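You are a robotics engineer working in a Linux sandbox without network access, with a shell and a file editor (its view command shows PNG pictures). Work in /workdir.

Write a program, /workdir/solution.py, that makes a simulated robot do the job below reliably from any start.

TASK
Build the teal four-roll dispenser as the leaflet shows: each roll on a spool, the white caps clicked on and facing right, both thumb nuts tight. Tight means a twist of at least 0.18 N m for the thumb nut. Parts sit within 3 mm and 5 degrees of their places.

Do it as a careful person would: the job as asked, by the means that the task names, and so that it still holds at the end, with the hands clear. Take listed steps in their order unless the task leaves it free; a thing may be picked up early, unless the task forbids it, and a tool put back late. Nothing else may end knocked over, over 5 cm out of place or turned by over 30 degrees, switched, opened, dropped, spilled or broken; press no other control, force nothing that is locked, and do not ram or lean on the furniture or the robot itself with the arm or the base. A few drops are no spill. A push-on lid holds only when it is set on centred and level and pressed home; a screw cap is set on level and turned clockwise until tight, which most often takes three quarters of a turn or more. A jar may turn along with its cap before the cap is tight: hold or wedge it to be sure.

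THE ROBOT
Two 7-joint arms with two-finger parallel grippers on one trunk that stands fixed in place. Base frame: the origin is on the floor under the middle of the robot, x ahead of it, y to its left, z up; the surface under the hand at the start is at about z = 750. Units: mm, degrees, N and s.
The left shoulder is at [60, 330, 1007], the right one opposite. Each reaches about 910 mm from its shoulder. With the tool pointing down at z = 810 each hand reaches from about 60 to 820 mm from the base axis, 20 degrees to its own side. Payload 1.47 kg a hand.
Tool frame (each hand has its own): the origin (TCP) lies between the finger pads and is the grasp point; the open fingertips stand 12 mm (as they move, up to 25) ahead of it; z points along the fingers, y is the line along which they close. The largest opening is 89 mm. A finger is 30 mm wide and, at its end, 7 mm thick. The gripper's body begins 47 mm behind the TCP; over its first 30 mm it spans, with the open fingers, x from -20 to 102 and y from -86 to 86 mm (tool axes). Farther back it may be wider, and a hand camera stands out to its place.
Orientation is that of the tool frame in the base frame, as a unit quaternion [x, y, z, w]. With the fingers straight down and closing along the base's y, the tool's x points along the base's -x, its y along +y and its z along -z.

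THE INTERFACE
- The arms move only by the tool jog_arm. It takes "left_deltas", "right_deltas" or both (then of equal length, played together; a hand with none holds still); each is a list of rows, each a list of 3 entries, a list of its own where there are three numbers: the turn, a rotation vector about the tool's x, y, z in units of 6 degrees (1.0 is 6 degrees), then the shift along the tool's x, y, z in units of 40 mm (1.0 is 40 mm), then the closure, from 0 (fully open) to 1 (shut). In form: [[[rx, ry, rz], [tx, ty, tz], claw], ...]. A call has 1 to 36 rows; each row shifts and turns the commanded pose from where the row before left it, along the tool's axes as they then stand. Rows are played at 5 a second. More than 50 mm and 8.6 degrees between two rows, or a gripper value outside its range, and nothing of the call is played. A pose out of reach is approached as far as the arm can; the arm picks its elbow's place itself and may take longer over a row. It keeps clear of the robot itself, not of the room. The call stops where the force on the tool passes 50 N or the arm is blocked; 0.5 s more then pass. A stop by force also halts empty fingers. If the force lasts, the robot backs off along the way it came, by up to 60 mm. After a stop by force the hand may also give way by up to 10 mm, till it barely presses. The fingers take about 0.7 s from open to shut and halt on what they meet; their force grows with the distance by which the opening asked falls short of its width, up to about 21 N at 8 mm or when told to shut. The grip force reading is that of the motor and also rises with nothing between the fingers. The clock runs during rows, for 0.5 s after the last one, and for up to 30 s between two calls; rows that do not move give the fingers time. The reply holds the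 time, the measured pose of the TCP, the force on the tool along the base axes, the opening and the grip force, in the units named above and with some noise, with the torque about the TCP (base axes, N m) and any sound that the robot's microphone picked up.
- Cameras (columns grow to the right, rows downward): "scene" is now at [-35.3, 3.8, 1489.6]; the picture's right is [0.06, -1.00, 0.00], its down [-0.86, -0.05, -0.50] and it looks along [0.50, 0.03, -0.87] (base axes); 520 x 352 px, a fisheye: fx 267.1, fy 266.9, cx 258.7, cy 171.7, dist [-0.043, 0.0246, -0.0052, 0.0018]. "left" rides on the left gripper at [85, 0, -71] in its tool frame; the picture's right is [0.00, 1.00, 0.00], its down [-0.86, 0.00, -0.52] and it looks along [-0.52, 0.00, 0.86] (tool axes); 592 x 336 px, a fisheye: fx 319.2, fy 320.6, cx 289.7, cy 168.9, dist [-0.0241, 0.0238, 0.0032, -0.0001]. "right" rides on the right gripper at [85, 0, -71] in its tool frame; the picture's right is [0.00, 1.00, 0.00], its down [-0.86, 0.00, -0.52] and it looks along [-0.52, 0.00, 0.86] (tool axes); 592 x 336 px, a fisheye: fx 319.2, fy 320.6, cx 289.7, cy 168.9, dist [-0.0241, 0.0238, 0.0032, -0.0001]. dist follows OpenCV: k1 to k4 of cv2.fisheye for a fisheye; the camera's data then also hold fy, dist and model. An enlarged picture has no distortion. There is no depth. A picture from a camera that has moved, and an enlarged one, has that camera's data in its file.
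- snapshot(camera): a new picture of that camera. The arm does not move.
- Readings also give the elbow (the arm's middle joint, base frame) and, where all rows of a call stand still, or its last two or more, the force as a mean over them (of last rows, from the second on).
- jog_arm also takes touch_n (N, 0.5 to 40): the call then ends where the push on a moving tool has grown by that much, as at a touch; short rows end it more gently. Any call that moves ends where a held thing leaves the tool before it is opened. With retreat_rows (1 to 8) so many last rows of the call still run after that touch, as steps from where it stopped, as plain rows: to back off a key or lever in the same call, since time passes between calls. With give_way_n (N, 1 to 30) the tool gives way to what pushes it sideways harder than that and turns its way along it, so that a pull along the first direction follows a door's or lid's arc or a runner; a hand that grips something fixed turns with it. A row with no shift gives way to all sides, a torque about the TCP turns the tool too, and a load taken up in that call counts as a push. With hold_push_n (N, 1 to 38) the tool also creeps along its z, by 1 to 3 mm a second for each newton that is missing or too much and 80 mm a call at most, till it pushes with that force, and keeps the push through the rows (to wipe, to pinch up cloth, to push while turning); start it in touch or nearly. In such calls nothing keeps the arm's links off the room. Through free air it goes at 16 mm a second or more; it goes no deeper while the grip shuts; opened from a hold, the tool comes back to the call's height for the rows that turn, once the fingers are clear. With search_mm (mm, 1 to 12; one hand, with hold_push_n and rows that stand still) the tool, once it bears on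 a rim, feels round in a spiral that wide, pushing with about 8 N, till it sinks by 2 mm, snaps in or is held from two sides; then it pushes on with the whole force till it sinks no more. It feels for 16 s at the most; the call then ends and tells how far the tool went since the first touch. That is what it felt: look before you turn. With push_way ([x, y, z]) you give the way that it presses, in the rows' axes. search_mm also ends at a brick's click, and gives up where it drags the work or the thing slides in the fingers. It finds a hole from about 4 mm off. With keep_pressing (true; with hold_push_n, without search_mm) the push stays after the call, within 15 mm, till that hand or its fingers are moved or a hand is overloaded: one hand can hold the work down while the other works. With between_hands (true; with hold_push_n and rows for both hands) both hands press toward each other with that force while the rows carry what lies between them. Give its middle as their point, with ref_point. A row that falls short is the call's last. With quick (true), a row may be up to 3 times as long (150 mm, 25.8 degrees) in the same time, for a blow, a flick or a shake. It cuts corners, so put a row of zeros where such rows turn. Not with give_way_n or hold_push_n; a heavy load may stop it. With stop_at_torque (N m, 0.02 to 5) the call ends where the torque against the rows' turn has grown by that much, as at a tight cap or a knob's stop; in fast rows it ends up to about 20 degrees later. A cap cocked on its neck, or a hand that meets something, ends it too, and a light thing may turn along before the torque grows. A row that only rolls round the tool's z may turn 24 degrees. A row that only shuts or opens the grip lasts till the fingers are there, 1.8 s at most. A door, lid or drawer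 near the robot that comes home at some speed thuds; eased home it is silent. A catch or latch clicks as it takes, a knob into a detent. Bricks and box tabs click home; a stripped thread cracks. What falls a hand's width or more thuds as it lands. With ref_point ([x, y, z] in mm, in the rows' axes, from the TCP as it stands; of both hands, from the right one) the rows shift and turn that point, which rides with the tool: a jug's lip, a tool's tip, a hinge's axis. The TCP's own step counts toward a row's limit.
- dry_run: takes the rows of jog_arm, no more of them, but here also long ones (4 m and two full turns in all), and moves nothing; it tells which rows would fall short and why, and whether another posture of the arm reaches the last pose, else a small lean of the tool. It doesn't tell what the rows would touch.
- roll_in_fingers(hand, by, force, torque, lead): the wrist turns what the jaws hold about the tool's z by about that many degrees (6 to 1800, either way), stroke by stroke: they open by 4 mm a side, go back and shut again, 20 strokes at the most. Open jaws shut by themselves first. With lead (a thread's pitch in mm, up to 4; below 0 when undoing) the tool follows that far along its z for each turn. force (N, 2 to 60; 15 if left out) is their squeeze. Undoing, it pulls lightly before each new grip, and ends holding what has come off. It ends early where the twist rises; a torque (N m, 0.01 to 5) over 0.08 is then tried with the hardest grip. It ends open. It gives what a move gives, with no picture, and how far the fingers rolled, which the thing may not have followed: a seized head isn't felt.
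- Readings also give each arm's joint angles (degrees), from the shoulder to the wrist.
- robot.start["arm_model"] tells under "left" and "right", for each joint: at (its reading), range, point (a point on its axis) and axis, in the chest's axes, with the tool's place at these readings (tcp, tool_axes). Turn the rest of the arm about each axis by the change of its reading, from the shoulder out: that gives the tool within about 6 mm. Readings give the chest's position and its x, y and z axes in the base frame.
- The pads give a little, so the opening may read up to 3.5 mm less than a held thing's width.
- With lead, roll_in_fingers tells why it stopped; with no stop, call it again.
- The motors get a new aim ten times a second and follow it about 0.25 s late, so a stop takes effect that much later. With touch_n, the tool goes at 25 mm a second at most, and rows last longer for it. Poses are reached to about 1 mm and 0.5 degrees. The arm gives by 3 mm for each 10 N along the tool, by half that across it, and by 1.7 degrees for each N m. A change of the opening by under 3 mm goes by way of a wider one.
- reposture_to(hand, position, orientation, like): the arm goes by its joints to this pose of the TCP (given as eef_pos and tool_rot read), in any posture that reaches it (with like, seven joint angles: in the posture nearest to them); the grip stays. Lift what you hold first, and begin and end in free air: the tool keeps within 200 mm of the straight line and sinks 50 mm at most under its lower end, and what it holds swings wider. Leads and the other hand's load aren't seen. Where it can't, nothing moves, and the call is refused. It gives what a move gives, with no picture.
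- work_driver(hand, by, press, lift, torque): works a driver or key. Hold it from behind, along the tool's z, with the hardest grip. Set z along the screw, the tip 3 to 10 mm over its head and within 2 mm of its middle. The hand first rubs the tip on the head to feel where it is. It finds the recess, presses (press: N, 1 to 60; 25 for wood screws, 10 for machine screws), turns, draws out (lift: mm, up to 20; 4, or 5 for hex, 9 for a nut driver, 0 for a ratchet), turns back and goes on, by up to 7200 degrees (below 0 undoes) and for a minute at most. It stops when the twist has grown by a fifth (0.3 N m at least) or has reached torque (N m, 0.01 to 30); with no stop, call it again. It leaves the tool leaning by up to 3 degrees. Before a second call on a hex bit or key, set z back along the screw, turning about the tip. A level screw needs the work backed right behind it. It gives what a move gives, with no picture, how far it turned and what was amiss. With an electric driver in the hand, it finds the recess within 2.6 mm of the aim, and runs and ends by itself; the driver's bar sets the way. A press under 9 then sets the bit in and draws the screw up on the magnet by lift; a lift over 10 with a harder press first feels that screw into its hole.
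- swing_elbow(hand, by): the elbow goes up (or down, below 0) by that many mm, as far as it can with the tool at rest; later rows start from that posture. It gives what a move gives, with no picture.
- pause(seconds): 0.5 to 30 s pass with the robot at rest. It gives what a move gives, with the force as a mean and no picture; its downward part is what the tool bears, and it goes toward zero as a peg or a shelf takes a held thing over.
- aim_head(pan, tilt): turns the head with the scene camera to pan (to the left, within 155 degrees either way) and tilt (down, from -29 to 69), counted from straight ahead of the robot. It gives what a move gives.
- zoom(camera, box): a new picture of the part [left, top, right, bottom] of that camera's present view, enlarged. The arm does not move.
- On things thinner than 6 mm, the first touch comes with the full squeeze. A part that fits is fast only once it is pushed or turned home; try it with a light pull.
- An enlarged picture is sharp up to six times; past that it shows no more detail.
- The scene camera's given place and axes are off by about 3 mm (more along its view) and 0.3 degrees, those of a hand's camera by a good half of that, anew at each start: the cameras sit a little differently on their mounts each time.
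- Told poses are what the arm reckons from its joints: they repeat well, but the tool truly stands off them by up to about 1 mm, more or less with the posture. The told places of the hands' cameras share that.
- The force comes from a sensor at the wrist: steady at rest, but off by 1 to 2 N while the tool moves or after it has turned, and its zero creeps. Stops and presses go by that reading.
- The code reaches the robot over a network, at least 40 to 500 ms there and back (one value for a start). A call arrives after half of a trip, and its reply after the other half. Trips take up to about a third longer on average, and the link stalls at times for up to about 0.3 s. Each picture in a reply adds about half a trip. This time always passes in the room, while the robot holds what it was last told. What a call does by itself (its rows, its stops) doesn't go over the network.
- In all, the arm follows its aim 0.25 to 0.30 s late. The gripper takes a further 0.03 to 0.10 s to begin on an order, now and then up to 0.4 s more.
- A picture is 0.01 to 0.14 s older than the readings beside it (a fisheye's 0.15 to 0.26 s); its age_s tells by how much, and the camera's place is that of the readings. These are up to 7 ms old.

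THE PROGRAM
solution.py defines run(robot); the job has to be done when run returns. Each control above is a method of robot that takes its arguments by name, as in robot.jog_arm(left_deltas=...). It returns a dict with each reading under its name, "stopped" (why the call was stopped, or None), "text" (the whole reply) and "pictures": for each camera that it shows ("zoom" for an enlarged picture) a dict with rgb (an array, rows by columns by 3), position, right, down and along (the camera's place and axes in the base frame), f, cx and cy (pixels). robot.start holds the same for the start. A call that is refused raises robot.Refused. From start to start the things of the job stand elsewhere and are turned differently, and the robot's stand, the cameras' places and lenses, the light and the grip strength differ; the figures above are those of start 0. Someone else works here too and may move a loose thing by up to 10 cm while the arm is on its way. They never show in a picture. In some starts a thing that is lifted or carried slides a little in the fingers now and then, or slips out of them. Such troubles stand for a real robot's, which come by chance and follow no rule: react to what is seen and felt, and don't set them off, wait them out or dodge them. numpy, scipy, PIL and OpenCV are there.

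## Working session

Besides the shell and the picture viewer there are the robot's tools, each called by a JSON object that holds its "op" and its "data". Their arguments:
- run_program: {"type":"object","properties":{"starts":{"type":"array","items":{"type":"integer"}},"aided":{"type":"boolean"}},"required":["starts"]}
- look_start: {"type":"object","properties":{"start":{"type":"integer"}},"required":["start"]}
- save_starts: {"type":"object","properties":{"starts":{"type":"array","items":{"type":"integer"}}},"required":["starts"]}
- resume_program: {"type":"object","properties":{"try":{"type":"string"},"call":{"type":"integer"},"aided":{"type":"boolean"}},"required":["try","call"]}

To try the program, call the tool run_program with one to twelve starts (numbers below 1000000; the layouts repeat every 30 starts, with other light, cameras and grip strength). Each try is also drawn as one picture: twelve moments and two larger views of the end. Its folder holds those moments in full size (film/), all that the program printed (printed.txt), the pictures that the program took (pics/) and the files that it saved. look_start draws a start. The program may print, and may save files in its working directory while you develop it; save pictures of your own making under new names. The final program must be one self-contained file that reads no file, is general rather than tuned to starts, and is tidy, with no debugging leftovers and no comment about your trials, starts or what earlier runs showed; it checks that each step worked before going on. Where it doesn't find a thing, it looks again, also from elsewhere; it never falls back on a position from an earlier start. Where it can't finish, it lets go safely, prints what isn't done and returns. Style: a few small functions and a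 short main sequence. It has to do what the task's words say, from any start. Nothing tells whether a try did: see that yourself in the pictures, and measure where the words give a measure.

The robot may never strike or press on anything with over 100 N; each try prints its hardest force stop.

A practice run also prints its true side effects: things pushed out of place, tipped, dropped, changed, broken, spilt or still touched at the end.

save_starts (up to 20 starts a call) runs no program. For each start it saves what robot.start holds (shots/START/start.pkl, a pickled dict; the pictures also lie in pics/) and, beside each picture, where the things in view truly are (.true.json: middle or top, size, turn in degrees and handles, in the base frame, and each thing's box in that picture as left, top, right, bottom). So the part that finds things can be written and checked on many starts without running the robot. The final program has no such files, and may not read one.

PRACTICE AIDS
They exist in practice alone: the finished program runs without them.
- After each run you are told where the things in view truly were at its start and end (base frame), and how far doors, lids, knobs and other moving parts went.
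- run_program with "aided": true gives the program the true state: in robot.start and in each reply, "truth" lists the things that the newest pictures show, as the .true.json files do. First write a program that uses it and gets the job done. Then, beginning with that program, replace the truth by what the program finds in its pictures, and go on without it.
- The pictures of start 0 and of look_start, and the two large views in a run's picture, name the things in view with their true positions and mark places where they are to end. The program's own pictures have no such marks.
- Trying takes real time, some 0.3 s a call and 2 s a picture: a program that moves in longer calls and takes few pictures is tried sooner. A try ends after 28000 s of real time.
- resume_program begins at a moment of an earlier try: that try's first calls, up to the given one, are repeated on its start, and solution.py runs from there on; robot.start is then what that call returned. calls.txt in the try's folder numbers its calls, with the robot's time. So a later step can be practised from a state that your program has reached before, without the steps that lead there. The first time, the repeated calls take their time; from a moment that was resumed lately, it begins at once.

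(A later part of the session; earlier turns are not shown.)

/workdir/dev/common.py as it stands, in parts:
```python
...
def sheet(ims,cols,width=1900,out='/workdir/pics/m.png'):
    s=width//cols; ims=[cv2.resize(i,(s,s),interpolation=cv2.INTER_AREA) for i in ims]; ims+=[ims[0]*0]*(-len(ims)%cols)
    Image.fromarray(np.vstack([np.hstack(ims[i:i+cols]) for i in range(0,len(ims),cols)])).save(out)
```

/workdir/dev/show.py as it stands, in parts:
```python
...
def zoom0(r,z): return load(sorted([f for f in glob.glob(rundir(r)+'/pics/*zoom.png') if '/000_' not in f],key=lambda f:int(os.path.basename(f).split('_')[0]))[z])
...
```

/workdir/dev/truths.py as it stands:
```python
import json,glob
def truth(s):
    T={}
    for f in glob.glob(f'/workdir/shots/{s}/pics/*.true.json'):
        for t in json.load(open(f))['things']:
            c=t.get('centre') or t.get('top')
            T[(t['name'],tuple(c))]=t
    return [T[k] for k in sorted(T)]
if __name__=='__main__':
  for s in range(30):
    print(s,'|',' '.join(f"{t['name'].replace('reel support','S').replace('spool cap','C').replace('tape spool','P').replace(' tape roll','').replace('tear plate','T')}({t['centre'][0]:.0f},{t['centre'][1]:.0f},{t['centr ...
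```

{"op": "run_program", "data": {"starts": [3000,3001,3002,3003,3004,3005,3006,3007,3008,3009,3010,3011], "aided": false}}

```text
start 3000: the program ran to its end; ended at 1405 s after 701 calls; force stops 0; side effects: none; picture: runs/059_start3000/film.png
truly, at the start (base frame, mm): reel support middle [762.0, -122.0, 785.0], turned 180.0 degrees; reel support middle [720.0, -122.0, 785.0], turned 180.0 degrees; reel support middle [678.0, -122.0, 785.0], turned 180.0 degrees; tape spool middle [640.0, 133.0, 771.0], turned 180.0 degrees; orange tape roll middle [708.0, -33.0, 759.0], turned 180.0 degrees; tape spool middle [570.0, 133.0, 771.0], turned -180.0 degrees; green tape roll middle [298.0, 154.0, 759.0], turned -84.0 degrees; tape spool middle [497.0, 165.0, 765.0], turned 69.0 degrees; cream tape roll middle [817.0, 111.0, 759.0], turned -124.0 degrees; tape spool middle [430.0, 133.0, 771.0], turned -180.0 degrees; blue tape roll middle [794.0, -39.0, 759.0], turned -103.0 degrees; tear plate middle [533.0, 59.0, 764.0], turned 172.0 degrees; spool cap middle [323.0, 43.0, 765.0], turned -180.0 degrees; spool cap middle [323.0, -27.0, 765.0], turned 180.0 degrees; spool cap middle [323.0, -97.0, 765.0], turned 180.0 degrees; spool cap middle [299.0, -162.0, 761.0], turned -174.0 degrees
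truly, at the end (base frame, mm): reel support middle [490.0, -110.0, 787.0], turned 179.0 degrees; reel support middle [577.0, -111.0, 787.0], turned 179.0 degrees; reel support middle [533.0, -111.0, 787.0], turned 179.0 degrees; tape spool middle [603.0, -112.0, 806.0], turned 89.0 degrees; orange tape roll middle [598.0, -112.0, 805.0], turned 89.0 degrees; tape spool middle [517.0, -110.0, 806.0], turned 89.0 degrees; green tape roll middle [555.0, -112.0, 805.0], turned 89.0 degrees; tape spool middle [475.0, -109.0, 806.0], turned 95.0 degrees; cream tape roll middle [512.0, -110.0, 805.0], turned 89.0 degrees; tape spool middle [560.0, -111.0, 806.0], turned -90.0 degrees; blue tape roll middle [470.0, -109.0, 805.0], turned 89.0 degrees; tear plate middle [536.0, -10.0, 807.0], turned 179.0 degrees; spool cap middle [545.0, -111.0, 806.0], turned 89.0 degrees; spool cap middle [502.0, -110.0, 806.0], turned 91.0 degrees; spool cap middle [459.0, -109.0, 806.0], turned -91.0 degrees; spool cap middle [587.0, -111.0, 806.0], turned -90.0 degrees
making the orange reel: the fingers did not close on it
The dispenser is built.

start 3001: the program ran to its end; ended at 1314 s after 653 calls; force stops 0; side effects: none; picture: runs/059_start3001/film.png
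truly, at the start (base frame, mm): reel support middle [762.0, -122.0, 785.0], turned 180.0 degrees; reel support middle [720.0, -122.0, 785.0], turned 180.0 degrees; reel support middle [678.0, -122.0, 785.0], turned 180.0 degrees; tape spool middle [652.0, 167.0, 765.0], turned 106.0 degrees; orange tape roll middle [700.0, 11.0, 759.0], turned 154.0 degrees; tape spool middle [570.0, 133.0, 771.0], turned 180.0 degrees; green tape roll middle [356.0, 124.0, 759.0], turned -179.0 degrees; tape spool middle [500.0, 133.0, 771.0], turned 180.0 degrees; cream tape roll middle [750.0, 125.0, 759.0], turned 14.0 degrees; tape spool middle [430.0, 133.0, 771.0], turned 180.0 degrees; blue tape roll middle [795.0, -20.0, 759.0], turned 55.0 degrees; tear plate middle [535.0, 61.0, 764.0], turned 180.0 degrees; spool cap middle [323.0, 43.0, 765.0], turned 180.0 degrees; spool cap middle [323.0, -27.0, 765.0], turned 180.0 degrees; spool cap middle [323.0, -97.0, 765.0], turned 180.0 degrees; spool cap middle [323.0, -167.0, 765.0], turned 180.0 degrees
truly, at the end (base frame, mm): reel support middle [492.0, -108.0, 787.0], turned 180.0 degrees; reel support middle [578.0, -108.0, 787.0], turned 180.0 degrees; reel support middle [535.0, -108.0, 787.0], turned 180.0 degrees; tape spool middle [604.0, -108.0, 806.0], turned 90.0 degrees; orange tape roll middle [599.0, -107.0, 805.0], turned 90.0 degrees; tape spool middle [518.0, -107.0, 806.0], turned 90.0 degrees; green tape roll middle [557.0, -108.0, 805.0], turned -90.0 degrees; tape spool middle [475.0, -108.0, 806.0], turned 90.0 degrees; cream tape roll middle [513.0, -107.0, 805.0], turned -90.0 degrees; tape spool middle [562.0, -108.0, 806.0], turned -90.0 degrees; blue tape roll middle [470.0, -107.0, 805.0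], turned -90.0 degrees; tear plate middle [535.0, -9.0, 807.0], turned 180.0 degrees; spool cap middle [546.0, -108.0, 806.0], turned 82.0 degrees; spool cap middle [589.0, -108.0, 806.0], turned -90.0 degrees; spool cap middle [503.0, -107.0, 806.0], turned 90.0 degrees; spool cap middle [459.0, -108.0, 806.0], turned 90.0 degrees
The dispenser is built.

start 3002: the program ran to its end; ended at 1364 s after 649 calls; force stops 0; side effects: none; picture: runs/059_start3002/film.png
truly, at the start (base frame, mm): reel support middle [762.0, -122.0, 785.0], turned 180.0 degrees; reel support middle [720.0, -122.0, 785.0], turned 180.0 degrees; reel support middle [678.0, -122.0, 785.0], turned 180.0 degrees; tape spool middle [640.0, 133.0, 771.0], turned 180.0 degrees; orange tape roll middle [685.0, 12.0, 759.0], turned 178.0 degrees; tape spool middle [570.0, 133.0, 771.0], turned 180.0 degrees; green tape roll middle [332.0, 145.0, 759.0], turned -6.0 degrees; tape spool middle [500.0, 133.0, 771.0], turned 180.0 degrees; cream tape roll middle [724.0, 94.0, 759.0], turned 177.0 degrees; tape spool middle [430.0, 133.0, 771.0], turned 180.0 degrees; blue tape roll middle [791.0, -12.0, 759.0], turned -29.0 degrees; tear plate middle [477.0, 73.0, 763.0], turned -175.0 degrees; spool cap middle [323.0, 43.0, 765.0], turned 180.0 degrees; spool cap middle [323.0, -27.0, 765.0], turned 180.0 degrees; spool cap middle [323.0, -97.0, 765.0], turned 180.0 degrees; spool cap middle [323.0, -167.0, 765.0], turned 180.0 degrees
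truly, at the end (base frame, mm): reel support middle [492.0, -108.0, 787.0], turned -180.0 degrees; reel support middle [578.0, -108.0, 787.0], turned -180.0 degrees; reel support middle [535.0, -108.0, 787.0], turned -180.0 degrees; tape spool middle [604.0, -108.0, 806.0], turned 89.0 degrees; orange tape roll middle [598.0, -108.0, 805.0], turned 89.0 degrees; tape spool middle [519.0, -108.0, 806.0], turned 90.0 degrees; green tape roll middle [556.0, -108.0, 805.0], turned 90.0 degrees; tape spool middle [474.0, -108.0, 806.0], turned 90.0 degrees; cream tape roll middle [514.0, -108.0, 805.0], turned -90.0 degrees; tape spool middle [561.0, -108.0, 806.0], turned -90.0 degrees; blue tape roll middle [469.0, -108.0, 805.0], turned -90.0 degrees; tear plate middle [534.0, -8.0, 807.0], turned 180.0 degrees; spool cap middle [459.0, -108.0, 806.0], turned 90.0 degrees; spool cap middle [546.0, -108.0, 806.0], turned -90.0 degrees; spool cap middle [588.0, -108.0, 806.0], turned -90.0 degrees; spool cap middle [503.0, -108.0, 806.0], turned 90.0 degrees
making the cream reel: it does not sit right
The dispenser is built.

start 3003: the program ran to its end; ended at 1272 s after 634 calls; force stops 0; side effects: none; picture: runs/059_start3003/film.png
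truly, at the start (base frame, mm): reel support middle [762.0, -122.0, 785.0], turned 180.0 degrees; reel support middle [720.0, -122.0, 785.0], turned 180.0 degrees; reel support middle [678.0, -122.0, 785.0], turned 180.0 degrees; tape spool middle [640.0, 133.0, 771.0], turned 180.0 degrees; orange tape roll middle [682.0, 53.0, 759.0], turned -180.0 degrees; tape spool middle [570.0, 133.0, 771.0], turned -180.0 degrees; green tape roll middle [333.0, 127.0, 759.0], turned 6.0 degrees; tape spool middle [500.0, 133.0, 771.0], turned -180.0 degrees; cream tape roll middle [759.0, 163.0, 759.0], turned -17.0 degrees; tape spool middle [430.0, 133.0, 771.0], turned -180.0 degrees; blue tape roll middle [776.0, 46.0, 759.0], turned -148.0 degrees; tear plate middle [535.0, 61.0, 764.0], turned 180.0 degrees; spool cap middle [323.0, 43.0, 765.0], turned -180.0 degrees; spool cap middle [323.0, -27.0, 765.0], turned 180.0 degrees; spool cap middle [323.0, -97.0, 765.0], turned 180.0 degrees; spool cap middle [323.0, -167.0, 765.0], turned -180.0 degrees
truly, at the end (base frame, mm): reel support middle [493.0, -108.0, 787.0], turned -180.0 degrees; reel support middle [578.0, -108.0, 787.0], turned -180.0 degrees; reel support middle [535.0, -108.0, 787.0], turned -180.0 degrees; tape spool middle [605.0, -108.0, 806.0], turned 90.0 degrees; orange tape roll middle [600.0, -108.0, 805.0], turned 89.0 degrees; tape spool middle [519.0, -108.0, 806.0], turned 90.0 degrees; green tape roll middle [557.0, -108.0, 805.0], turned 90.0 degrees; tape spool middle [476.0, -108.0, 806.0], turned 90.0 degrees; cream tape roll middle [514.0, -107.0, 805.0], turned -90.0 degrees; tape spool middle [562.0, -108.0, 806.0], turned -90.0 degrees; blue tape roll middle [471.0, -108.0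, 805.0], turned 93.0 degrees; tear plate middle [534.0, -8.0, 807.0], turned -180.0 degrees; spool cap middle [504.0, -108.0, 806.0], turned 90.0 degrees; spool cap middle [547.0, -108.0, 806.0], turned 90.0 degrees; spool cap middle [460.0, -109.0, 806.0], turned 89.0 degrees; spool cap middle [590.0, -108.0, 806.0], turned -90.0 degrees
The dispenser is built.

start 3004: the program ran to its end; ended at 1466 s after 649 calls; force stops 0; side effects: none; picture: runs/059_start3004/film.png
truly, at the start (base frame, mm): reel support middle [762.0, -172.0, 785.0], turned 180.0 degrees; reel support middle [720.0, -172.0, 785.0], turned 180.0 degrees; reel support middle [678.0, -172.0, 785.0], turned 180.0 degrees; tape spool middle [640.0, 83.0, 771.0], turned 180.0 degrees; orange tape roll middle [710.0, 10.0, 759.0], turned -179.0 degrees; tape spool middle [570.0, 83.0, 771.0], turned 180.0 degrees; green tape roll middle [301.0, 93.0, 759.0], turned 121.0 degrees; tape spool middle [500.0, 83.0, 771.0], turned 180.0 degrees; cream tape roll middle [796.0, 33.0, 759.0], turned -60.0 degrees; tape spool middle [430.0, 83.0, 771.0], turned 180.0 degrees; blue tape roll middle [810.0, -68.0, 759.0], turned 75.0 degrees; tear plate middle [540.0, 18.0, 764.0], turned 179.0 degrees; spool cap middle [323.0, -7.0, 765.0], turned 180.0 degrees; spool cap middle [323.0, -77.0, 765.0], turned 180.0 degrees; spool cap middle [323.0, -147.0, 765.0], turned 180.0 degrees; spool cap middle [294.0, -245.0, 760.0], turned 61.0 degrees
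truly, at the end (base frame, mm): reel support middle [492.0, -159.0, 787.0], turned -180.0 degrees; reel support middle [578.0, -158.0, 787.0], turned -180.0 degrees; reel support middle [535.0, -158.0, 787.0], turned -180.0 degrees; tape spool middle [604.0, -158.0, 806.0], turned 90.0 degrees; orange tape roll middle [599.0, -158.0, 805.0], turned 90.0 degrees; tape spool middle [519.0, -159.0, 806.0], turned 90.0 degrees; green tape roll middle [556.0, -159.0, 805.0], turned -90.0 degrees; tape spool middle [475.0, -159.0, 806.0], turned 90.0 degrees; cream tape roll middle [514.0, -159.0, 805.0], turned 90.0 degrees; tape spool middle [561.0, -159.0, 806.0], turned -90.0 degrees; blue tape roll middle [470.0, -159.0, 805.0], turned 90.0 degrees; tear plate middle [533.0, -59.0, 807.0], turned -180.0 degrees; spool cap middle [546.0, -159.0, 806.0], turned 90.0 degrees; spool cap middle [460.0, -159.0, 806.0], turned 90.0 degrees; spool cap middle [504.0, -159.0, 806.0], turned 90.0 degrees; spool cap middle [589.0, -158.0, 806.0], turned 90.0 degrees
making the green reel: the green roll is not where it was expected
The dispenser is built.

start 3005: the program ran to its end; ended at 1332 s after 658 calls; force stops 0; side effects: none; picture: runs/059_start3005/film.png
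truly, at the start (base frame, mm): reel support middle [762.0, -122.0, 785.0], turned 180.0 degrees; reel support middle [720.0, -122.0, 785.0], turned 180.0 degrees; reel support middle [678.0, -122.0, 785.0], turned 180.0 degrees; tape spool middle [640.0, 133.0, 771.0], turned 180.0 degrees; orange tape roll middle [675.0, 59.0, 759.0], turned 175.0 degrees; tape spool middle [570.0, 133.0, 771.0], turned 180.0 degrees; green tape roll middle [322.0, 142.0, 759.0], turned -11.0 degrees; tape spool middle [500.0, 133.0, 771.0], turned 180.0 degrees; cream tape roll middle [790.0, 143.0, 759.0], turned 41.0 degrees; tape spool middle [430.0, 133.0, 771.0], turned 180.0 degrees; blue tape roll middle [755.0, 23.0, 759.0], turned -178.0 degrees; tear plate middle [519.0, 76.0, 764.0], turned 179.0 degrees; spool cap middle [323.0, 43.0, 765.0], turned 180.0 degrees; spool cap middle [323.0, -27.0, 765.0], turned 180.0 degrees; spool cap middle [323.0, -97.0, 765.0], turned 180.0 degrees; spool cap middle [297.0, -200.0, 760.0], turned -6.0 degrees
truly, at the end (base frame, mm): reel support middle [492.0, -108.0, 787.0], turned -180.0 degrees; reel support middle [578.0, -108.0, 787.0], turned -180.0 degrees; reel support middle [535.0, -108.0, 787.0], turned -180.0 degrees; tape spool middle [604.0, -108.0, 806.0], turned 90.0 degrees; orange tape roll middle [598.0, -108.0, 805.0], turned 91.0 degrees; tape spool middle [518.0, -108.0, 806.0], turned 90.0 degrees; green tape roll middle [557.0, -107.0, 805.0], turned -90.0 degrees; tape spool middle [475.0, -108.0, 806.0], turned 90.0 degrees; cream tape roll middle [513.0, -108.0, 805.0], turned -90.0 degrees; tape spool middle [562.0, -107.0, 806.0], turned 90.0 degrees; blue tape roll middle [470.0, -108.0, 805.0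], turned -90.0 degrees; tear plate middle [534.0, -9.0, 807.0], turned -180.0 degrees; spool cap middle [460.0, -108.0, 806.0], turned 90.0 degrees; spool cap middle [546.0, -107.0, 806.0], turned 90.0 degrees; spool cap middle [503.0, -108.0, 806.0], turned 90.0 degrees; spool cap middle [588.0, -108.0, 806.0], turned -90.0 degrees
hanging the cream reel: it slipped out of the fingers
making the blue reel: the blue roll is not where it was expected
The dispenser is built.

start 3006: the program ran to its end; ended at 1462 s after 680 calls; force stops 0; side effects: none; picture: runs/059_start3006/film.png
truly, at the start (base frame, mm): reel support middle [762.0, -122.0, 785.0], turned 180.0 degrees; reel support middle [720.0, -122.0, 785.0], turned 180.0 degrees; reel support middle [678.0, -122.0, 785.0], turned 180.0 degrees; tape spool middle [640.0, 133.0, 771.0], turned 180.0 degrees; orange tape roll middle [697.0, -4.0, 759.0], turned 163.0 degrees; tape spool middle [570.0, 133.0, 771.0], turned -180.0 degrees; green tape roll middle [293.0, 119.0, 759.0], turned 10.0 degrees; tape spool middle [500.0, 133.0, 771.0], turned -180.0 degrees; cream tape roll middle [721.0, 122.0, 759.0], turned -139.0 degrees; tape spool middle [430.0, 133.0, 771.0], turned -180.0 degrees; blue tape roll middle [790.0, 7.0, 759.0], turned 47.0 degrees; tear plate middle [497.0, 72.0, 764.0], turned -177.0 degrees; spool cap middle [323.0, 43.0, 765.0], turned -180.0 degrees; spool cap middle [323.0, -27.0, 765.0], turned 180.0 degrees; spool cap middle [323.0, -97.0, 765.0], turned 180.0 degrees; spool cap middle [323.0, -167.0, 765.0], turned -180.0 degrees
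truly, at the end (base frame, mm): reel support middle [492.0, -108.0, 787.0], turned -180.0 degrees; reel support middle [579.0, -108.0, 787.0], turned -180.0 degrees; reel support middle [535.0, -108.0, 787.0], turned -180.0 degrees; tape spool middle [605.0, -108.0, 806.0], turned 90.0 degrees; orange tape roll middle [600.0, -108.0, 805.0], turned 90.0 degrees; tape spool middle [520.0, -108.0, 806.0], turned 90.0 degrees; green tape roll middle [558.0, -108.0, 805.0], turned -90.0 degrees; tape spool middle [476.0, -109.0, 806.0], turned 90.0 degrees; cream tape roll middle [515.0, -108.0, 805.0], turned -90.0 degrees; tape spool middle [563.0, -108.0, 806.0], turned 90.0 degrees; blue tape roll middle [471.0, -109.0, 805.0], turned -90.0 degrees; tear plate middle [536.0, -8.0, 807.0], turned -180.0 degrees; spool cap middle [504.0, -108.0, 806.0], turned 90.0 degrees; spool cap middle [547.0, -108.0, 806.0], turned 90.0 degrees; spool cap middle [590.0, -108.0, 806.0], turned -89.0 degrees; spool cap middle [461.0, -109.0, 806.0], turned 90.0 degrees
tear plate: it slipped out of the fingers
tear plate: stopped (left hand): the held thing left the tool; the commanded pose is now the measured one
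tear plate: it slipped out of the fingers
The dispenser is built.

start 3007: the program ran to its end; ended at 1248 s after 628 calls; force stops 0; side effects: none; picture: runs/059_start3007/film.png
truly, at the start (base frame, mm): reel support middle [762.0, -122.0, 785.0], turned 180.0 degrees; reel support middle [720.0, -122.0, 785.0], turned 180.0 degrees; reel support middle [678.0, -122.0, 785.0], turned 180.0 degrees; tape spool middle [640.0, 133.0, 771.0], turned 180.0 degrees; orange tape roll middle [702.0, -25.0, 759.0], turned -180.0 degrees; tape spool middle [570.0, 133.0, 771.0], turned -180.0 degrees; green tape roll middle [322.0, 118.0, 759.0], turned 180.0 degrees; tape spool middle [500.0, 133.0, 771.0], turned -180.0 degrees; cream tape roll middle [767.0, 148.0, 759.0], turned -166.0 degrees; tape spool middle [430.0, 133.0, 771.0], turned -180.0 degrees; blue tape roll middle [754.0, 61.0, 759.0], turned -16.0 degrees; tear plate middle [535.0, 61.0, 764.0], turned 180.0 degrees; spool cap middle [323.0, 43.0, 765.0], turned -180.0 degrees; spool cap middle [323.0, -27.0, 765.0], turned 180.0 degrees; spool cap middle [323.0, -97.0, 765.0], turned 180.0 degrees; spool cap middle [323.0, -167.0, 765.0], turned -180.0 degrees
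truly, at the end (base frame, mm): reel support middle [492.0, -108.0, 787.0], turned -179.0 degrees; reel support middle [578.0, -108.0, 787.0], turned -180.0 degrees; reel support middle [535.0, -108.0, 787.0], turned -180.0 degrees; tape spool middle [604.0, -107.0, 806.0], turned 90.0 degrees; orange tape roll middle [599.0, -107.0, 805.0], turned 90.0 degrees; tape spool middle [519.0, -108.0, 806.0], turned 90.0 degrees; green tape roll middle [557.0, -107.0, 805.0], turned 90.0 degrees; tape spool middle [475.0, -108.0, 806.0], turned 90.0 degrees; cream tape roll middle [513.0, -108.0, 805.0], turned -89.0 degrees; tape spool middle [562.0, -107.0, 806.0], turned -90.0 degrees; blue tape roll middle [470.0, -108.0, 805.0], turned 90.0 degrees; tear plate middle [534.0, -8.0, 807.0], turned -180.0 degrees; spool cap middle [503.0, -108.0, 806.0], turned 90.0 degrees; spool cap middle [546.0, -107.0, 806.0], turned -90.0 degrees; spool cap middle [589.0, -107.0, 806.0], turned -89.0 degrees; spool cap middle [460.0, -108.0, 806.0], turned 90.0 degrees
The dispenser is built.

start 3008: the program ran to its end; ended at 1473 s after 715 calls; force stops 0; side effects: none; picture: runs/059_start3008/film.png
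truly, at the start (base frame, mm): reel support middle [762.0, -122.0, 785.0], turned 180.0 degrees; reel support middle [720.0, -122.0, 785.0], turned 180.0 degrees; reel support middle [678.0, -122.0, 785.0], turned 180.0 degrees; tape spool middle [640.0, 106.0, 767.0], turned -76.0 degrees; orange tape roll middle [682.0, 24.0, 759.0], turned 176.0 degrees; tape spool middle [570.0, 133.0, 771.0], turned 180.0 degrees; green tape roll middle [350.0, 150.0, 759.0], turned -44.0 degrees; tape spool middle [500.0, 133.0, 771.0], turned 180.0 degrees; cream tape roll middle [776.0, 114.0, 759.0], turned -158.0 degrees; tape spool middle [393.0, 60.0, 765.0], turned 159.0 degrees; blue tape roll middle [769.0, -14.0, 759.0], turned 175.0 degrees; tear plate middle [535.0, 61.0, 764.0], turned 180.0 degrees; spool cap middle [323.0, 43.0, 765.0], turned 180.0 degrees; spool cap middle [323.0, -27.0, 765.0], turned 180.0 degrees; spool cap middle [323.0, -97.0, 765.0], turned 180.0 degrees; spool cap middle [323.0, -167.0, 765.0], turned 180.0 degrees
truly, at the end (base frame, mm): reel support middle [493.0, -107.0, 787.0], turned 180.0 degrees; reel support middle [579.0, -107.0, 787.0], turned 180.0 degrees; reel support middle [536.0, -107.0, 787.0], turned 180.0 degrees; tape spool middle [605.0, -108.0, 806.0], turned 90.0 degrees; orange tape roll middle [600.0, -108.0, 805.0], turned 90.0 degrees; tape spool middle [520.0, -108.0, 806.0], turned 90.0 degrees; green tape roll middle [557.0, -108.0, 805.0], turned 90.0 degrees; tape spool middle [476.0, -108.0, 806.0], turned 89.0 degrees; cream tape roll middle [514.0, -108.0, 805.0], turned 90.0 degrees; tape spool middle [562.0, -108.0, 806.0], turned -90.0 degrees; blue tape roll middle [471.0, -108.0, 805.0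], turned 91.0 degrees; tear plate middle [534.0, -8.0, 807.0], turned 180.0 degrees; spool cap middle [461.0, -108.0, 806.0], turned 87.0 degrees; spool cap middle [547.0, -108.0, 806.0], turned 90.0 degrees; spool cap middle [504.0, -108.0, 806.0], turned 90.0 degrees; spool cap middle [590.0, -108.0, 806.0], turned -90.0 degrees
making the orange reel: the fingers did not close on it
making the orange reel: it slipped out of the fingers
The dispenser is built.

start 3009: the program ran to its end; ended at 1353 s after 681 calls; force stops 0; side effects: none; picture: runs/059_start3009/film.png
truly, at the start (base frame, mm): reel support middle [762.0, -222.0, 785.0], turned 180.0 degrees; reel support middle [720.0, -222.0, 785.0], turned 180.0 degrees; reel support middle [678.0, -222.0, 785.0], turned 180.0 degrees; tape spool middle [640.0, 33.0, 771.0], turned 180.0 degrees; orange tape roll middle [677.0, -82.0, 759.0], turned -178.0 degrees; tape spool middle [570.0, 33.0, 771.0], turned 180.0 degrees; green tape roll middle [299.0, 88.0, 759.0], turned -130.0 degrees; tape spool middle [485.0, 77.0, 765.0], turned -163.0 degrees; cream tape roll middle [793.0, 9.0, 759.0], turned 180.0 degrees; tape spool middle [392.0, 40.0, 765.0], turned -91.0 degrees; blue tape roll middle [782.0, -82.0, 759.0], turned -122.0 degrees; tear plate middle [535.0, -39.0, 764.0], turned 180.0 degrees; spool cap middle [323.0, -57.0, 765.0], turned 180.0 degrees; spool cap middle [323.0, -127.0, 765.0], turned 180.0 degrees; spool cap middle [323.0, -197.0, 765.0], turned 180.0 degrees; spool cap middle [300.0, -266.0, 761.0], turned 114.0 degrees
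truly, at the end (base frame, mm): reel support middle [535.0, -209.0, 787.0], turned -180.0 degrees; reel support middle [578.0, -208.0, 787.0], turned -180.0 degrees; reel support middle [492.0, -209.0, 787.0], turned -179.0 degrees; tape spool middle [605.0, -208.0, 806.0], turned 91.0 degrees; orange tape roll middle [600.0, -209.0, 805.0], turned 91.0 degrees; tape spool middle [518.0, -209.0, 806.0], turned 90.0 degrees; green tape roll middle [557.0, -209.0, 805.0], turned 90.0 degrees; tape spool middle [475.0, -209.0, 806.0], turned -85.0 degrees; cream tape roll middle [513.0, -209.0, 805.0], turned 90.0 degrees; tape spool middle [562.0, -209.0, 806.0], turned 90.0 degrees; blue tape roll middle [470.0, -209.0, 805.0], turned -90.0 degrees; tear plate middle [534.0, -108.0, 807.0], turned 180.0 degrees; spool cap middle [546.0, -209.0, 806.0], turned 90.0 degrees; spool cap middle [503.0, -209.0, 806.0], turned 90.0 degrees; spool cap middle [590.0, -209.0, 806.0], turned -89.0 degrees; spool cap middle [460.0, -209.0, 806.0], turned 90.0 degrees
The dispenser is built.

start 3010: the program ran to its end; ended at 3825 s after 1422 calls; force stops 0; side effects: none; picture: runs/059_start3010/film.png
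truly, at the start (base frame, mm): reel support middle [762.0, -122.0, 785.0], turned 180.0 degrees; reel support middle [720.0, -122.0, 785.0], turned 180.0 degrees; reel support middle [678.0, -122.0, 785.0], turned 180.0 degrees; tape spool middle [640.0, 133.0, 771.0], turned 180.0 degrees; orange tape roll middle [687.0, 29.0, 759.0], turned 155.0 degrees; tape spool middle [570.0, 133.0, 771.0], turned -180.0 degrees; green tape roll middle [321.0, 125.0, 759.0], turned -146.0 degrees; tape spool middle [500.0, 133.0, 771.0], turned -180.0 degrees; cream tape roll middle [744.0, 139.0, 759.0], turned 133.0 degrees; tape spool middle [430.0, 133.0, 771.0], turned -180.0 degrees; blue tape roll middle [782.0, 18.0, 759.0], turned -41.0 degrees; tear plate middle [534.0, 72.0, 764.0], turned -176.0 degrees; spool cap middle [323.0, 43.0, 765.0], turned -180.0 degrees; spool cap middle [323.0, -27.0, 765.0], turned 180.0 degrees; spool cap middle [323.0, -97.0, 765.0], turned 180.0 degrees; spool cap middle [326.0, -198.0, 761.0], turned 74.0 degrees
truly, at the end (base frame, mm): reel support middle [492.0, -109.0, 787.0], turned -180.0 degrees; reel support middle [578.0, -109.0, 787.0], turned 180.0 degrees; reel support middle [535.0, -109.0, 787.0], turned 180.0 degrees; tape spool middle [605.0, -109.0, 806.0], turned 90.0 degrees; orange tape roll middle [600.0, -110.0, 805.0], turned 90.0 degrees; tape spool middle [519.0, -109.0, 806.0], turned 90.0 degrees; green tape roll middle [557.0, -108.0, 805.0], turned 90.0 degrees; tape spool middle [476.0, -109.0, 806.0], turned 90.0 degrees; cream tape roll middle [514.0, -109.0, 805.0], turned 90.0 degrees; tape spool middle [562.0, -109.0, 806.0], turned 90.0 degrees; blue tape roll middle [471.0, -109.0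, 805.0], turned 90.0 degrees; tear plate middle [534.0, -9.0, 807.0], turned 179.0 degrees; spool cap middle [503.0, -109.0, 806.0], turned 90.0 degrees; spool cap middle [547.0, -108.0, 806.0], turned 90.0 degrees; spool cap middle [589.0, -109.0, 806.0], turned -90.0 degrees; spool cap middle [461.0, -109.0, 806.0], turned 90.0 degrees
thumb nut 2: it does not go in
thumb nut 2: it does not go in
thumb nut 2: it does not go in
thumb nut 2: it does not go in
thumb nut 2: it does not go in
thumb nut 2: it does not go in
thumb nut 2: it does not go in
thumb nut 2: it does not go in
thumb nut 2: it does not go in
thumb nut 2: it does not go in
The dispenser is built.

start 3011: the program ran to its end; ended at 1377 s after 658 calls; force stops 0; side effects: none; picture: runs/059_start3011/film.png
truly, at the start (base frame, mm): reel support middle [762.0, -172.0, 785.0], turned 180.0 degrees; reel support middle [720.0, -172.0, 785.0], turned 180.0 degrees; reel support middle [678.0, -172.0, 785.0], turned 180.0 degrees; tape spool middle [641.0, 126.0, 765.0], turned 158.0 degrees; orange tape roll middle [699.0, -84.0, 759.0], turned 91.0 degrees; tape spool middle [570.0, 83.0, 771.0], turned 180.0 degrees; green tape roll middle [338.0, 83.0, 759.0], turned -177.0 degrees; tape spool middle [500.0, 83.0, 771.0], turned 180.0 degrees; cream tape roll middle [813.0, 73.0, 759.0], turned -96.0 degrees; tape spool middle [430.0, 83.0, 771.0], turned 180.0 degrees; blue tape roll middle [796.0, -27.0, 759.0], turned -6.0 degrees; tear plate middle [501.0, 21.0, 764.0], turned -177.0 degrees; spool cap middle [323.0, -7.0, 765.0], turned 180.0 degrees; spool cap middle [323.0, -77.0, 765.0], turned 180.0 degrees; spool cap middle [323.0, -147.0, 765.0],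 turned 180.0 degrees; spool cap middle [312.0, -246.0, 761.0], turned -32.0 degrees
truly, at the end (base frame, mm): reel support middle [534.0, -158.0, 787.0], turned 180.0 degrees; reel support middle [578.0, -159.0, 787.0], turned 180.0 degrees; reel support middle [492.0, -158.0, 787.0], turned 180.0 degrees; tape spool middle [604.0, -159.0, 806.0], turned 90.0 degrees; orange tape roll middle [598.0, -159.0, 805.0], turned 90.0 degrees; tape spool middle [518.0, -158.0, 806.0], turned 90.0 degrees; green tape roll middle [556.0, -158.0, 805.0], turned -90.0 degrees; tape spool middle [476.0, -158.0, 806.0], turned 90.0 degrees; cream tape roll middle [513.0, -158.0, 805.0], turned 90.0 degrees; tape spool middle [561.0, -158.0, 806.0], turned -90.0 degrees; blue tape roll middle [470.0, -157.0, 805.0], turned -90.0 degrees; tear plate middle [536.0, -58.0, 807.0], turned 180.0 degrees; spool cap middle [545.0, -158.0, 806.0], turned 87.0 degrees; spool cap middle [503.0, -158.0, 806.0], turned -92.0 degrees; spool cap middle [588.0, -158.0, 806.0], turned -90.0 degrees; spool cap middle [460.0, -158.0, 806.0], turned -90.0 degrees
The dispenser is built.
```

```bash
cd /workdir; ls runs/059_start3010 runs/059_start3010/film; ls runs/059_start3010/pics | grep png | wc -l; ls runs/059_start3010/pics | head -8; grep -n "roll_in\|zoom" runs/059_start3010/calls.txt | awk '{printf "%s:%s:%s ", NR,$1,$4}' | cut -c1-1500; cat dev/show.py | head -40
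```

```text
runs/059_start3010:
calls.txt
film
film.png
pics
printed.txt
solution.py

runs/059_start3010/film:
00_0s.png
01_54s.png
02_176s.png
03_281s.png
04_519s.png
05_812s.png
06_1271s.png
07_1578s.png
08_1940s.png
09_2410s.png
10_3341s.png
11_3825s.png
177
000_left.json
000_left.png
000_right.json
000_right.png
000_scene.json
000_scene.png
011_zoom.json
011_zoom.png
1:9:9:zoom 2:12:12:zoom 3:14:14:zoom 4:16:16:zoom 5:23:23:zoom 6:28:28:zoom 7:29:29:zoom 8:30:30:zoom 9:38:38:zoom 10:50:50:zoom 11:57:57:zoom 12:63:63:zoom 13:71:71:zoom 14:82:82:zoom 15:89:89:zoom 16:95:95:zoom 17:103:103:zoom 18:116:116:zoom 19:124:124:zoom 20:131:131:zoom 21:137:137:zoom 22:147:147:zoom 23:154:154:zoom 24:159:159:zoom 25:165:165:zoom 26:176:176:zoom 27:183:183:zoom 28:187:187:roll_in_fingers 29:188:188:roll_in_fingers 30:191:191:zoom 31:196:196:zoom 32:202:202:zoom 33:211:211:zoom 34:219:219:zoom 35:227:227:zoom 36:235:235:zoom 37:243:243:zoom 38:259:259:zoom 39:266:266:zoom 40:271:271:zoom 41:278:278:zoom 42:287:287:zoom 43:295:295:zoom 44:303:303:zoom 45:311:311:zoom 46:319:319:zoom 47:335:335:zoom 48:342:342:zoom 49:346:346:zoom 50:353:353:zoom 51:362:362:zoom 52:370:370:zoom 53:378:378:zoom 54:386:386:zoom 55:394:394:zoom 56:412:412:zoom 57:420:420:zoom 58:424:424:zoom 59:430:430:zoom 60:440:440:zoom 61:448:448:zoom 62:456:456:zoom 63:464:464:zoom 64:472:472:zoom 65:487:487:zoom 66:493:493:zoom 67:497:497:zoom 68:502:502:zoom 69:511:511:zoom 70:519:519:zoom 71:527:527:zoom 72:535:535:zoom 73:543:543:zoom 74:558:558:zoom 75:564:564:zoom 76:569:569:zoom 77:576:576:zoom 78:585:585:zoom 79:593:593:zoom 80:601:601:zoom 81:609:609:zoom 82:617:617:zoom 83:632:632:zoom 84:638:638:zoom 85:643:643:zoom 86:649:649:zoom 87:652:652:zoom 88:661:661:zoom 89:669:669:zoom 90:677:677:zoom 91:685:685:zoom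 92:693:693:zoom 93:709:709:zoom 94:716:716:zoom 95:720:720:zoom 9
from common import *
import os
from functools import cache
KINDS={k.name:k for k in [v for v in list(globals().values()) if isinstance(v,Kind)]+ROLLS+REELS}
def unpack(p): return Thing(KINDS[p[0]],p[1],[unpack(f) for f in p[2]])
def rundir(r): return sorted(glob.glob(f'/workdir/runs/*{r}'))[-1]
def zoom(r,z):
    p=zoom0(r,z); S=startof(r); e=np.array(p['position']); cam='scene' if e[2]>1400 else min(('left','right'),key=lambda c:norm(corr(r,z)-corr(r,{'left':0,'right':1}[c],1)))
    w=white_of(S['pictures'][cam]['rgb']); p['rgb']=(p['rgb']/w).clip(0,255/w.max()).round().astype(np.uint8); return p
@cache
def startof(r): return pickle.load(open(rundir(r)+'/start.pkl','rb'))
@cache
def corr(r,z,cal=0):
    if not cal: return ([c for x in recs(r) for y,c,F in x[1] if y==z] or [np.eye(4)])[0][:3,3]
    return np.array(re.findall(r'z%d cal \[(.*)\]'%z,open(rundir(r)+'/log.txt').read()+'z%d cal [0 0 0]'%z)[0].split()[:3],float)
def zoom0(r,z): return load(sorted([f for f in glob.glob(rundir(r)+'/pics/*zoom.png') if '/000_' not in f],key=lambda f:int(os.path.basename(f).split('_')[0]))[z])
def views(r,x): return [View(zoom(r,z),c,[unpack(f) for f in F]) for z,c,F in x[1]]
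def view(r,x,z): return [View(zoom(r,z),c,[unpack(f) for f in F]) for y,c,F in x[1] if y==z][0]
@cache
def recs(r): return pickle.load(open(rundir(r)+'/recs.pkl','rb'))
if __name__=='__main__':
    ims=[]
    for a in sys.argv[1:]:
        if 'start' in a: r=a; R=recs(r); continue
        z=int(a.strip('r')); p=zoom(r,z); q=[x for x in R if x[0]==z] or [x for x in R if x[1][0][0]==z and len(x[1])==2]
        if not q or 'r' in a: ims.append(p['rgb']); continue
        T=[unpack(x[7]) for x in q]; ims.append(overlay(p['rgb'],view(r,q[0],z),T))
    n=min(len(ims),3) if len(ims)!=4 else 2; sheet(ims,n,min(1500,n*620))
```

View /workdir/runs/059_start3010/film.png

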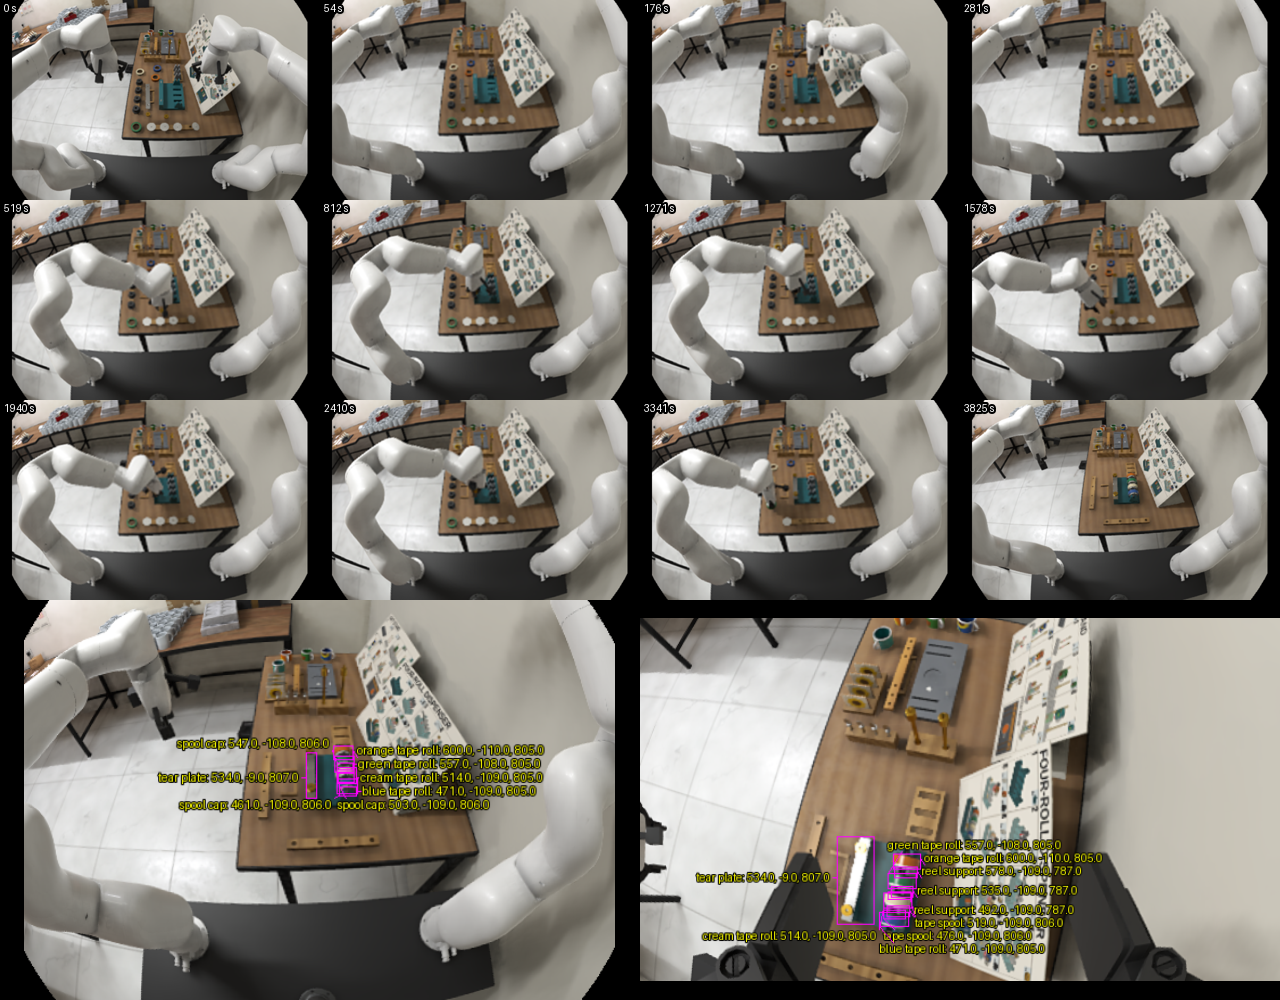

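```bash
cd /workdir && sed -n '160,262p' runs/059_start3010/calls.txt | awk '{printf "%s:%s:%s ", $1,$2,substr($4,1,3)}'; echo; grep -n "roll_in" runs/059_start3010/calls.txt; cat dev/common.py; cat > dev/raw.py <<'E'
from show import *
ims=[]; crop=None
for a in sys.argv[1:]:
    if 'start' in a: r=a; continue
    if ',' in a: crop=[float(x) for x in a.split(',')]; continue
    im=zoom0(r,int(a))['rgb']; n=len(im)
    if crop: x,y,s=crop; im=im[int((y-s/2)*n):int((y+s/2)*n),int((x-s/2)*n):int((x+s/2)*n)]
    im=cv2.resize(im,(500,500),interpolation=cv2.INTER_CUBIC); cv2.putText(im,a,(5,22),0,.8,(255,255,0),2); ims.append(im)
n=min(len(ims),4); sheet(ims,n,min(1600,n*620))
E
python dev/raw.py 059_start3010 25 26 27 29 30 31 32 33 2>&1 | tail -1
```

```text
160:338.1:jog 161:339.7:rep 162:341.1:rep 163:342.9:rep 164:344.4:pau 165:344.9:zoo 166:347.4:rep 167:350.0:jog 168:351.6:jog 169:353.6:jog 170:355.1:rep 171:356.7:rep 172:358.4:rep 173:360.0:rep 174:361.3:rep 175:362.9:pau 176:363.4:zoo 177:365.8:rep 178:368.6:jog 179:371.2:jog 180:373.2:jog 181:375.1:jog 182:376.7:pau 183:377.2:zoo 184:380.3:jog 185:381.9:rep 186:384.5:jog 187:446.3:rol 188:492.3:rol 189:494.2:jog 190:495.8:pau 191:496.3:zoo 192:499.0:rep 193:501.3:rep 194:502.8:rep 195:504.3:rep 196:504.8:zoo 197:508.9:rep 198:510.6:rep 199:512.3:rep 200:514.0:rep 201:515.5:pau 202:516.2:zoo 203:519.1:rep 204:521.8:jog 205:523.4:jog 206:525.5:jog 207:527.1:rep 208:528.5:rep 209:529.7:rep 210:531.4:pau 211:531.9:zoo 212:534.3:rep 213:536.0:jog 214:538.7:jog 215:556.0:jog 216:557.5:jog 217:558.9:rep 218:560.5:pau 219:560.9:zoo 220:563.2:rep 221:564.9:jog 222:567.5:jog 223:584.7:jog 224:586.1:jog 225:587.4:rep 226:589.0:pau 227:589.6:zoo 228:591.9:rep 229:593.9:jog 230:596.5:jog 231:613.7:jog 232:615.2:jog 233:616.6:rep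 234:618.1:pau 235:618.6:zoo 236:621.0:rep 237:623.1:jog 238:625.6:jog 239:642.9:jog 240:644.4:jog 241:645.8:rep 242:647.4:pau 243:647.9:zoo 244:650.2:rep 245:652.2:jog 246:654.9:jog 247:672.2:jog 248:673.7:jog 249:675.3:rep 250:676.7:rep 251:679.6:jog 252:681.2:jog 253:683.0:jog 254:684.3:rep 255:686.7:rep 256:688.1:rep 257:689.8:rep 258:691.2:rep 259:691.8:zoo 260:696.3:jog 261:698.6:rep 262:700.1:rep 
187:187 446.3 s roll_in_fingers
188:188 492.3 s roll_in_fingers
1026:1026 2950.9 s roll_in_fingers
1027:1027 3010.7 s roll_in_fingers
1028:1028 3035.9 s roll_in_fingers
import sys,json,glob,time,pickle
sys.path.insert(0,'/workdir/dev')
exec(compile(''.join(open(f).read() for f in sorted(glob.glob('/workdir/src/*.py'))),'/workdir/solution.py','exec'))
from PIL import Image
from truths import truth
np.set_printoptions(precision=2,suppress=True,linewidth=170)
def load(f):
    c=json.load(open(f[:-3]+'json')); c['rgb']=np.array(Image.open(f).convert('RGB')); return c
STARTS=(0,2,8,9,12,14,17,20,22,25,28,29)
def survey_pics(s): return [load(f) for f in sorted(glob.glob(f'/workdir/runs/011_start{s}/pics/*zoom.png'))]
def overlay(rgb,view,things,others=(),scale=2,col=(255,0,0)):
    im=cv2.resize(rgb,None,fx=scale,fy=scale,interpolation=cv2.INTER_CUBIC)
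    for t in things:
        for u in view.pixels(t.outline(view.eye,[o for o in (*things,*others) if o is not t])[0]):
            if abs(u).max()<3000: cv2.circle(im,tuple(((u+.5)*scale*16-8).astype(int).tolist()),12,col,-1,cv2.LINE_AA,4)
    return im
def sheet(ims,cols,width=1900,out='/workdir/pics/m.png'):
    s=width//cols; ims=[cv2.resize(i,(s,s),interpolation=cv2.INTER_AREA) for i in ims]; ims+=[ims[0]*0]*(-len(ims)%cols)
    Image.fromarray(np.vstack([np.hstack(ims[i:i+cols]) for i in range(0,len(ims),cols)])).save(out)
```

View /workdir/pics/m.png

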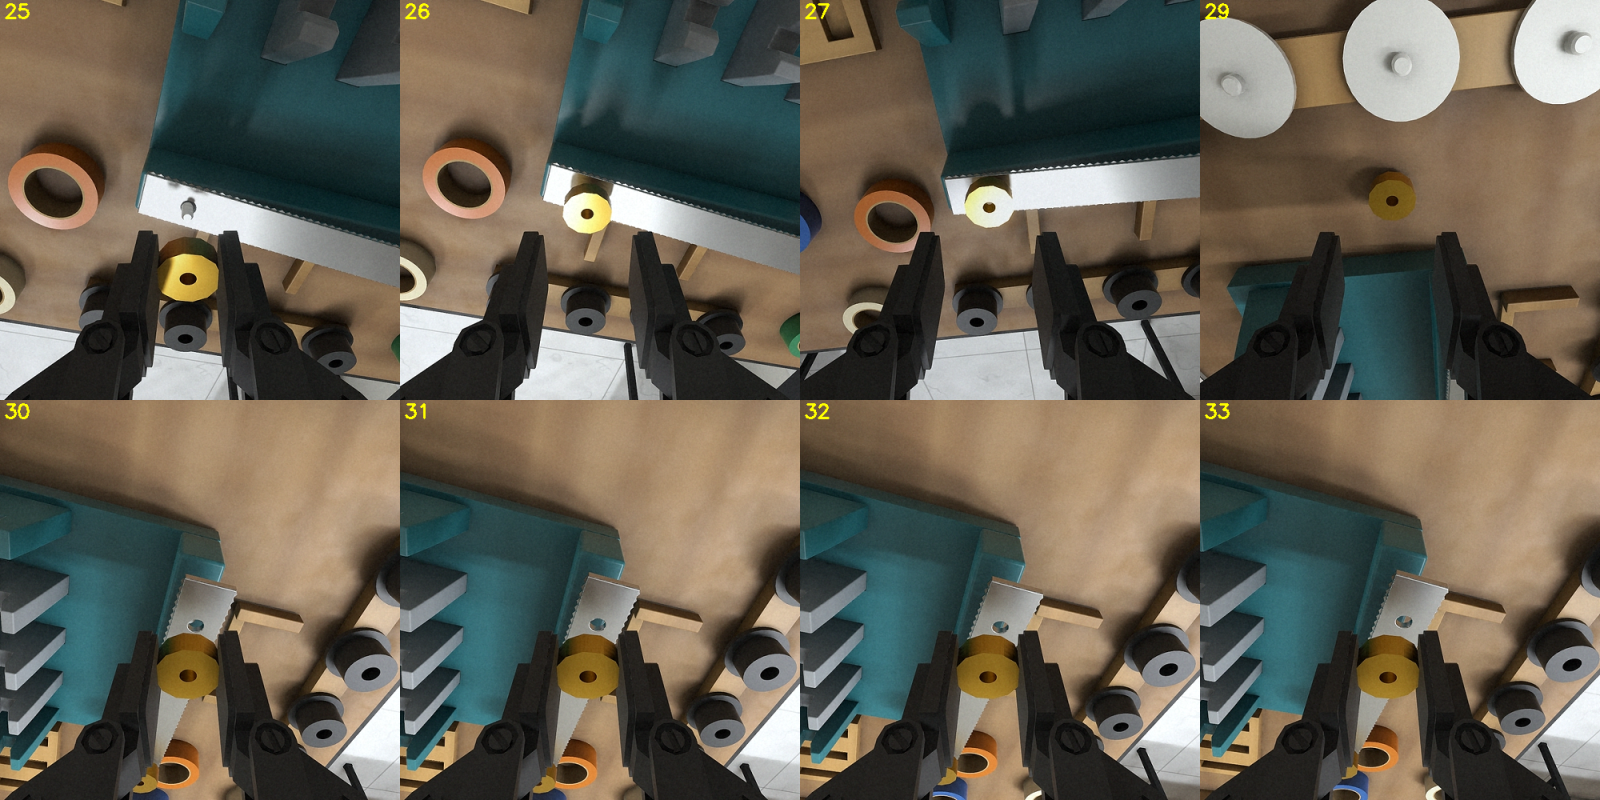

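```bash
cd /workdir && grep -n "zoom" runs/059_start3010/calls.txt | awk '{printf "%s:%s ", NR-1,$1}' | tr ' ' '\n' | sed -n '112,130p' | tr '\n' ' '; python dev/raw.py 059_start3010 21 22 24 27 .5,.5,.4 23 28 .5,.55,.4 30 33 2>&1 | tail -1
```

```text
111:877:877 112:883:883 113:892:892 114:900:900 115:908:908 116:916:916 117:924:924 118:939:939 119:945:945 120:957:957 121:969:969 122:972:972 123:982:982 124:990:990 125:998:998 126:1006:1006 127:1014:1014 128:1022:1022 129:1031:1031 
```

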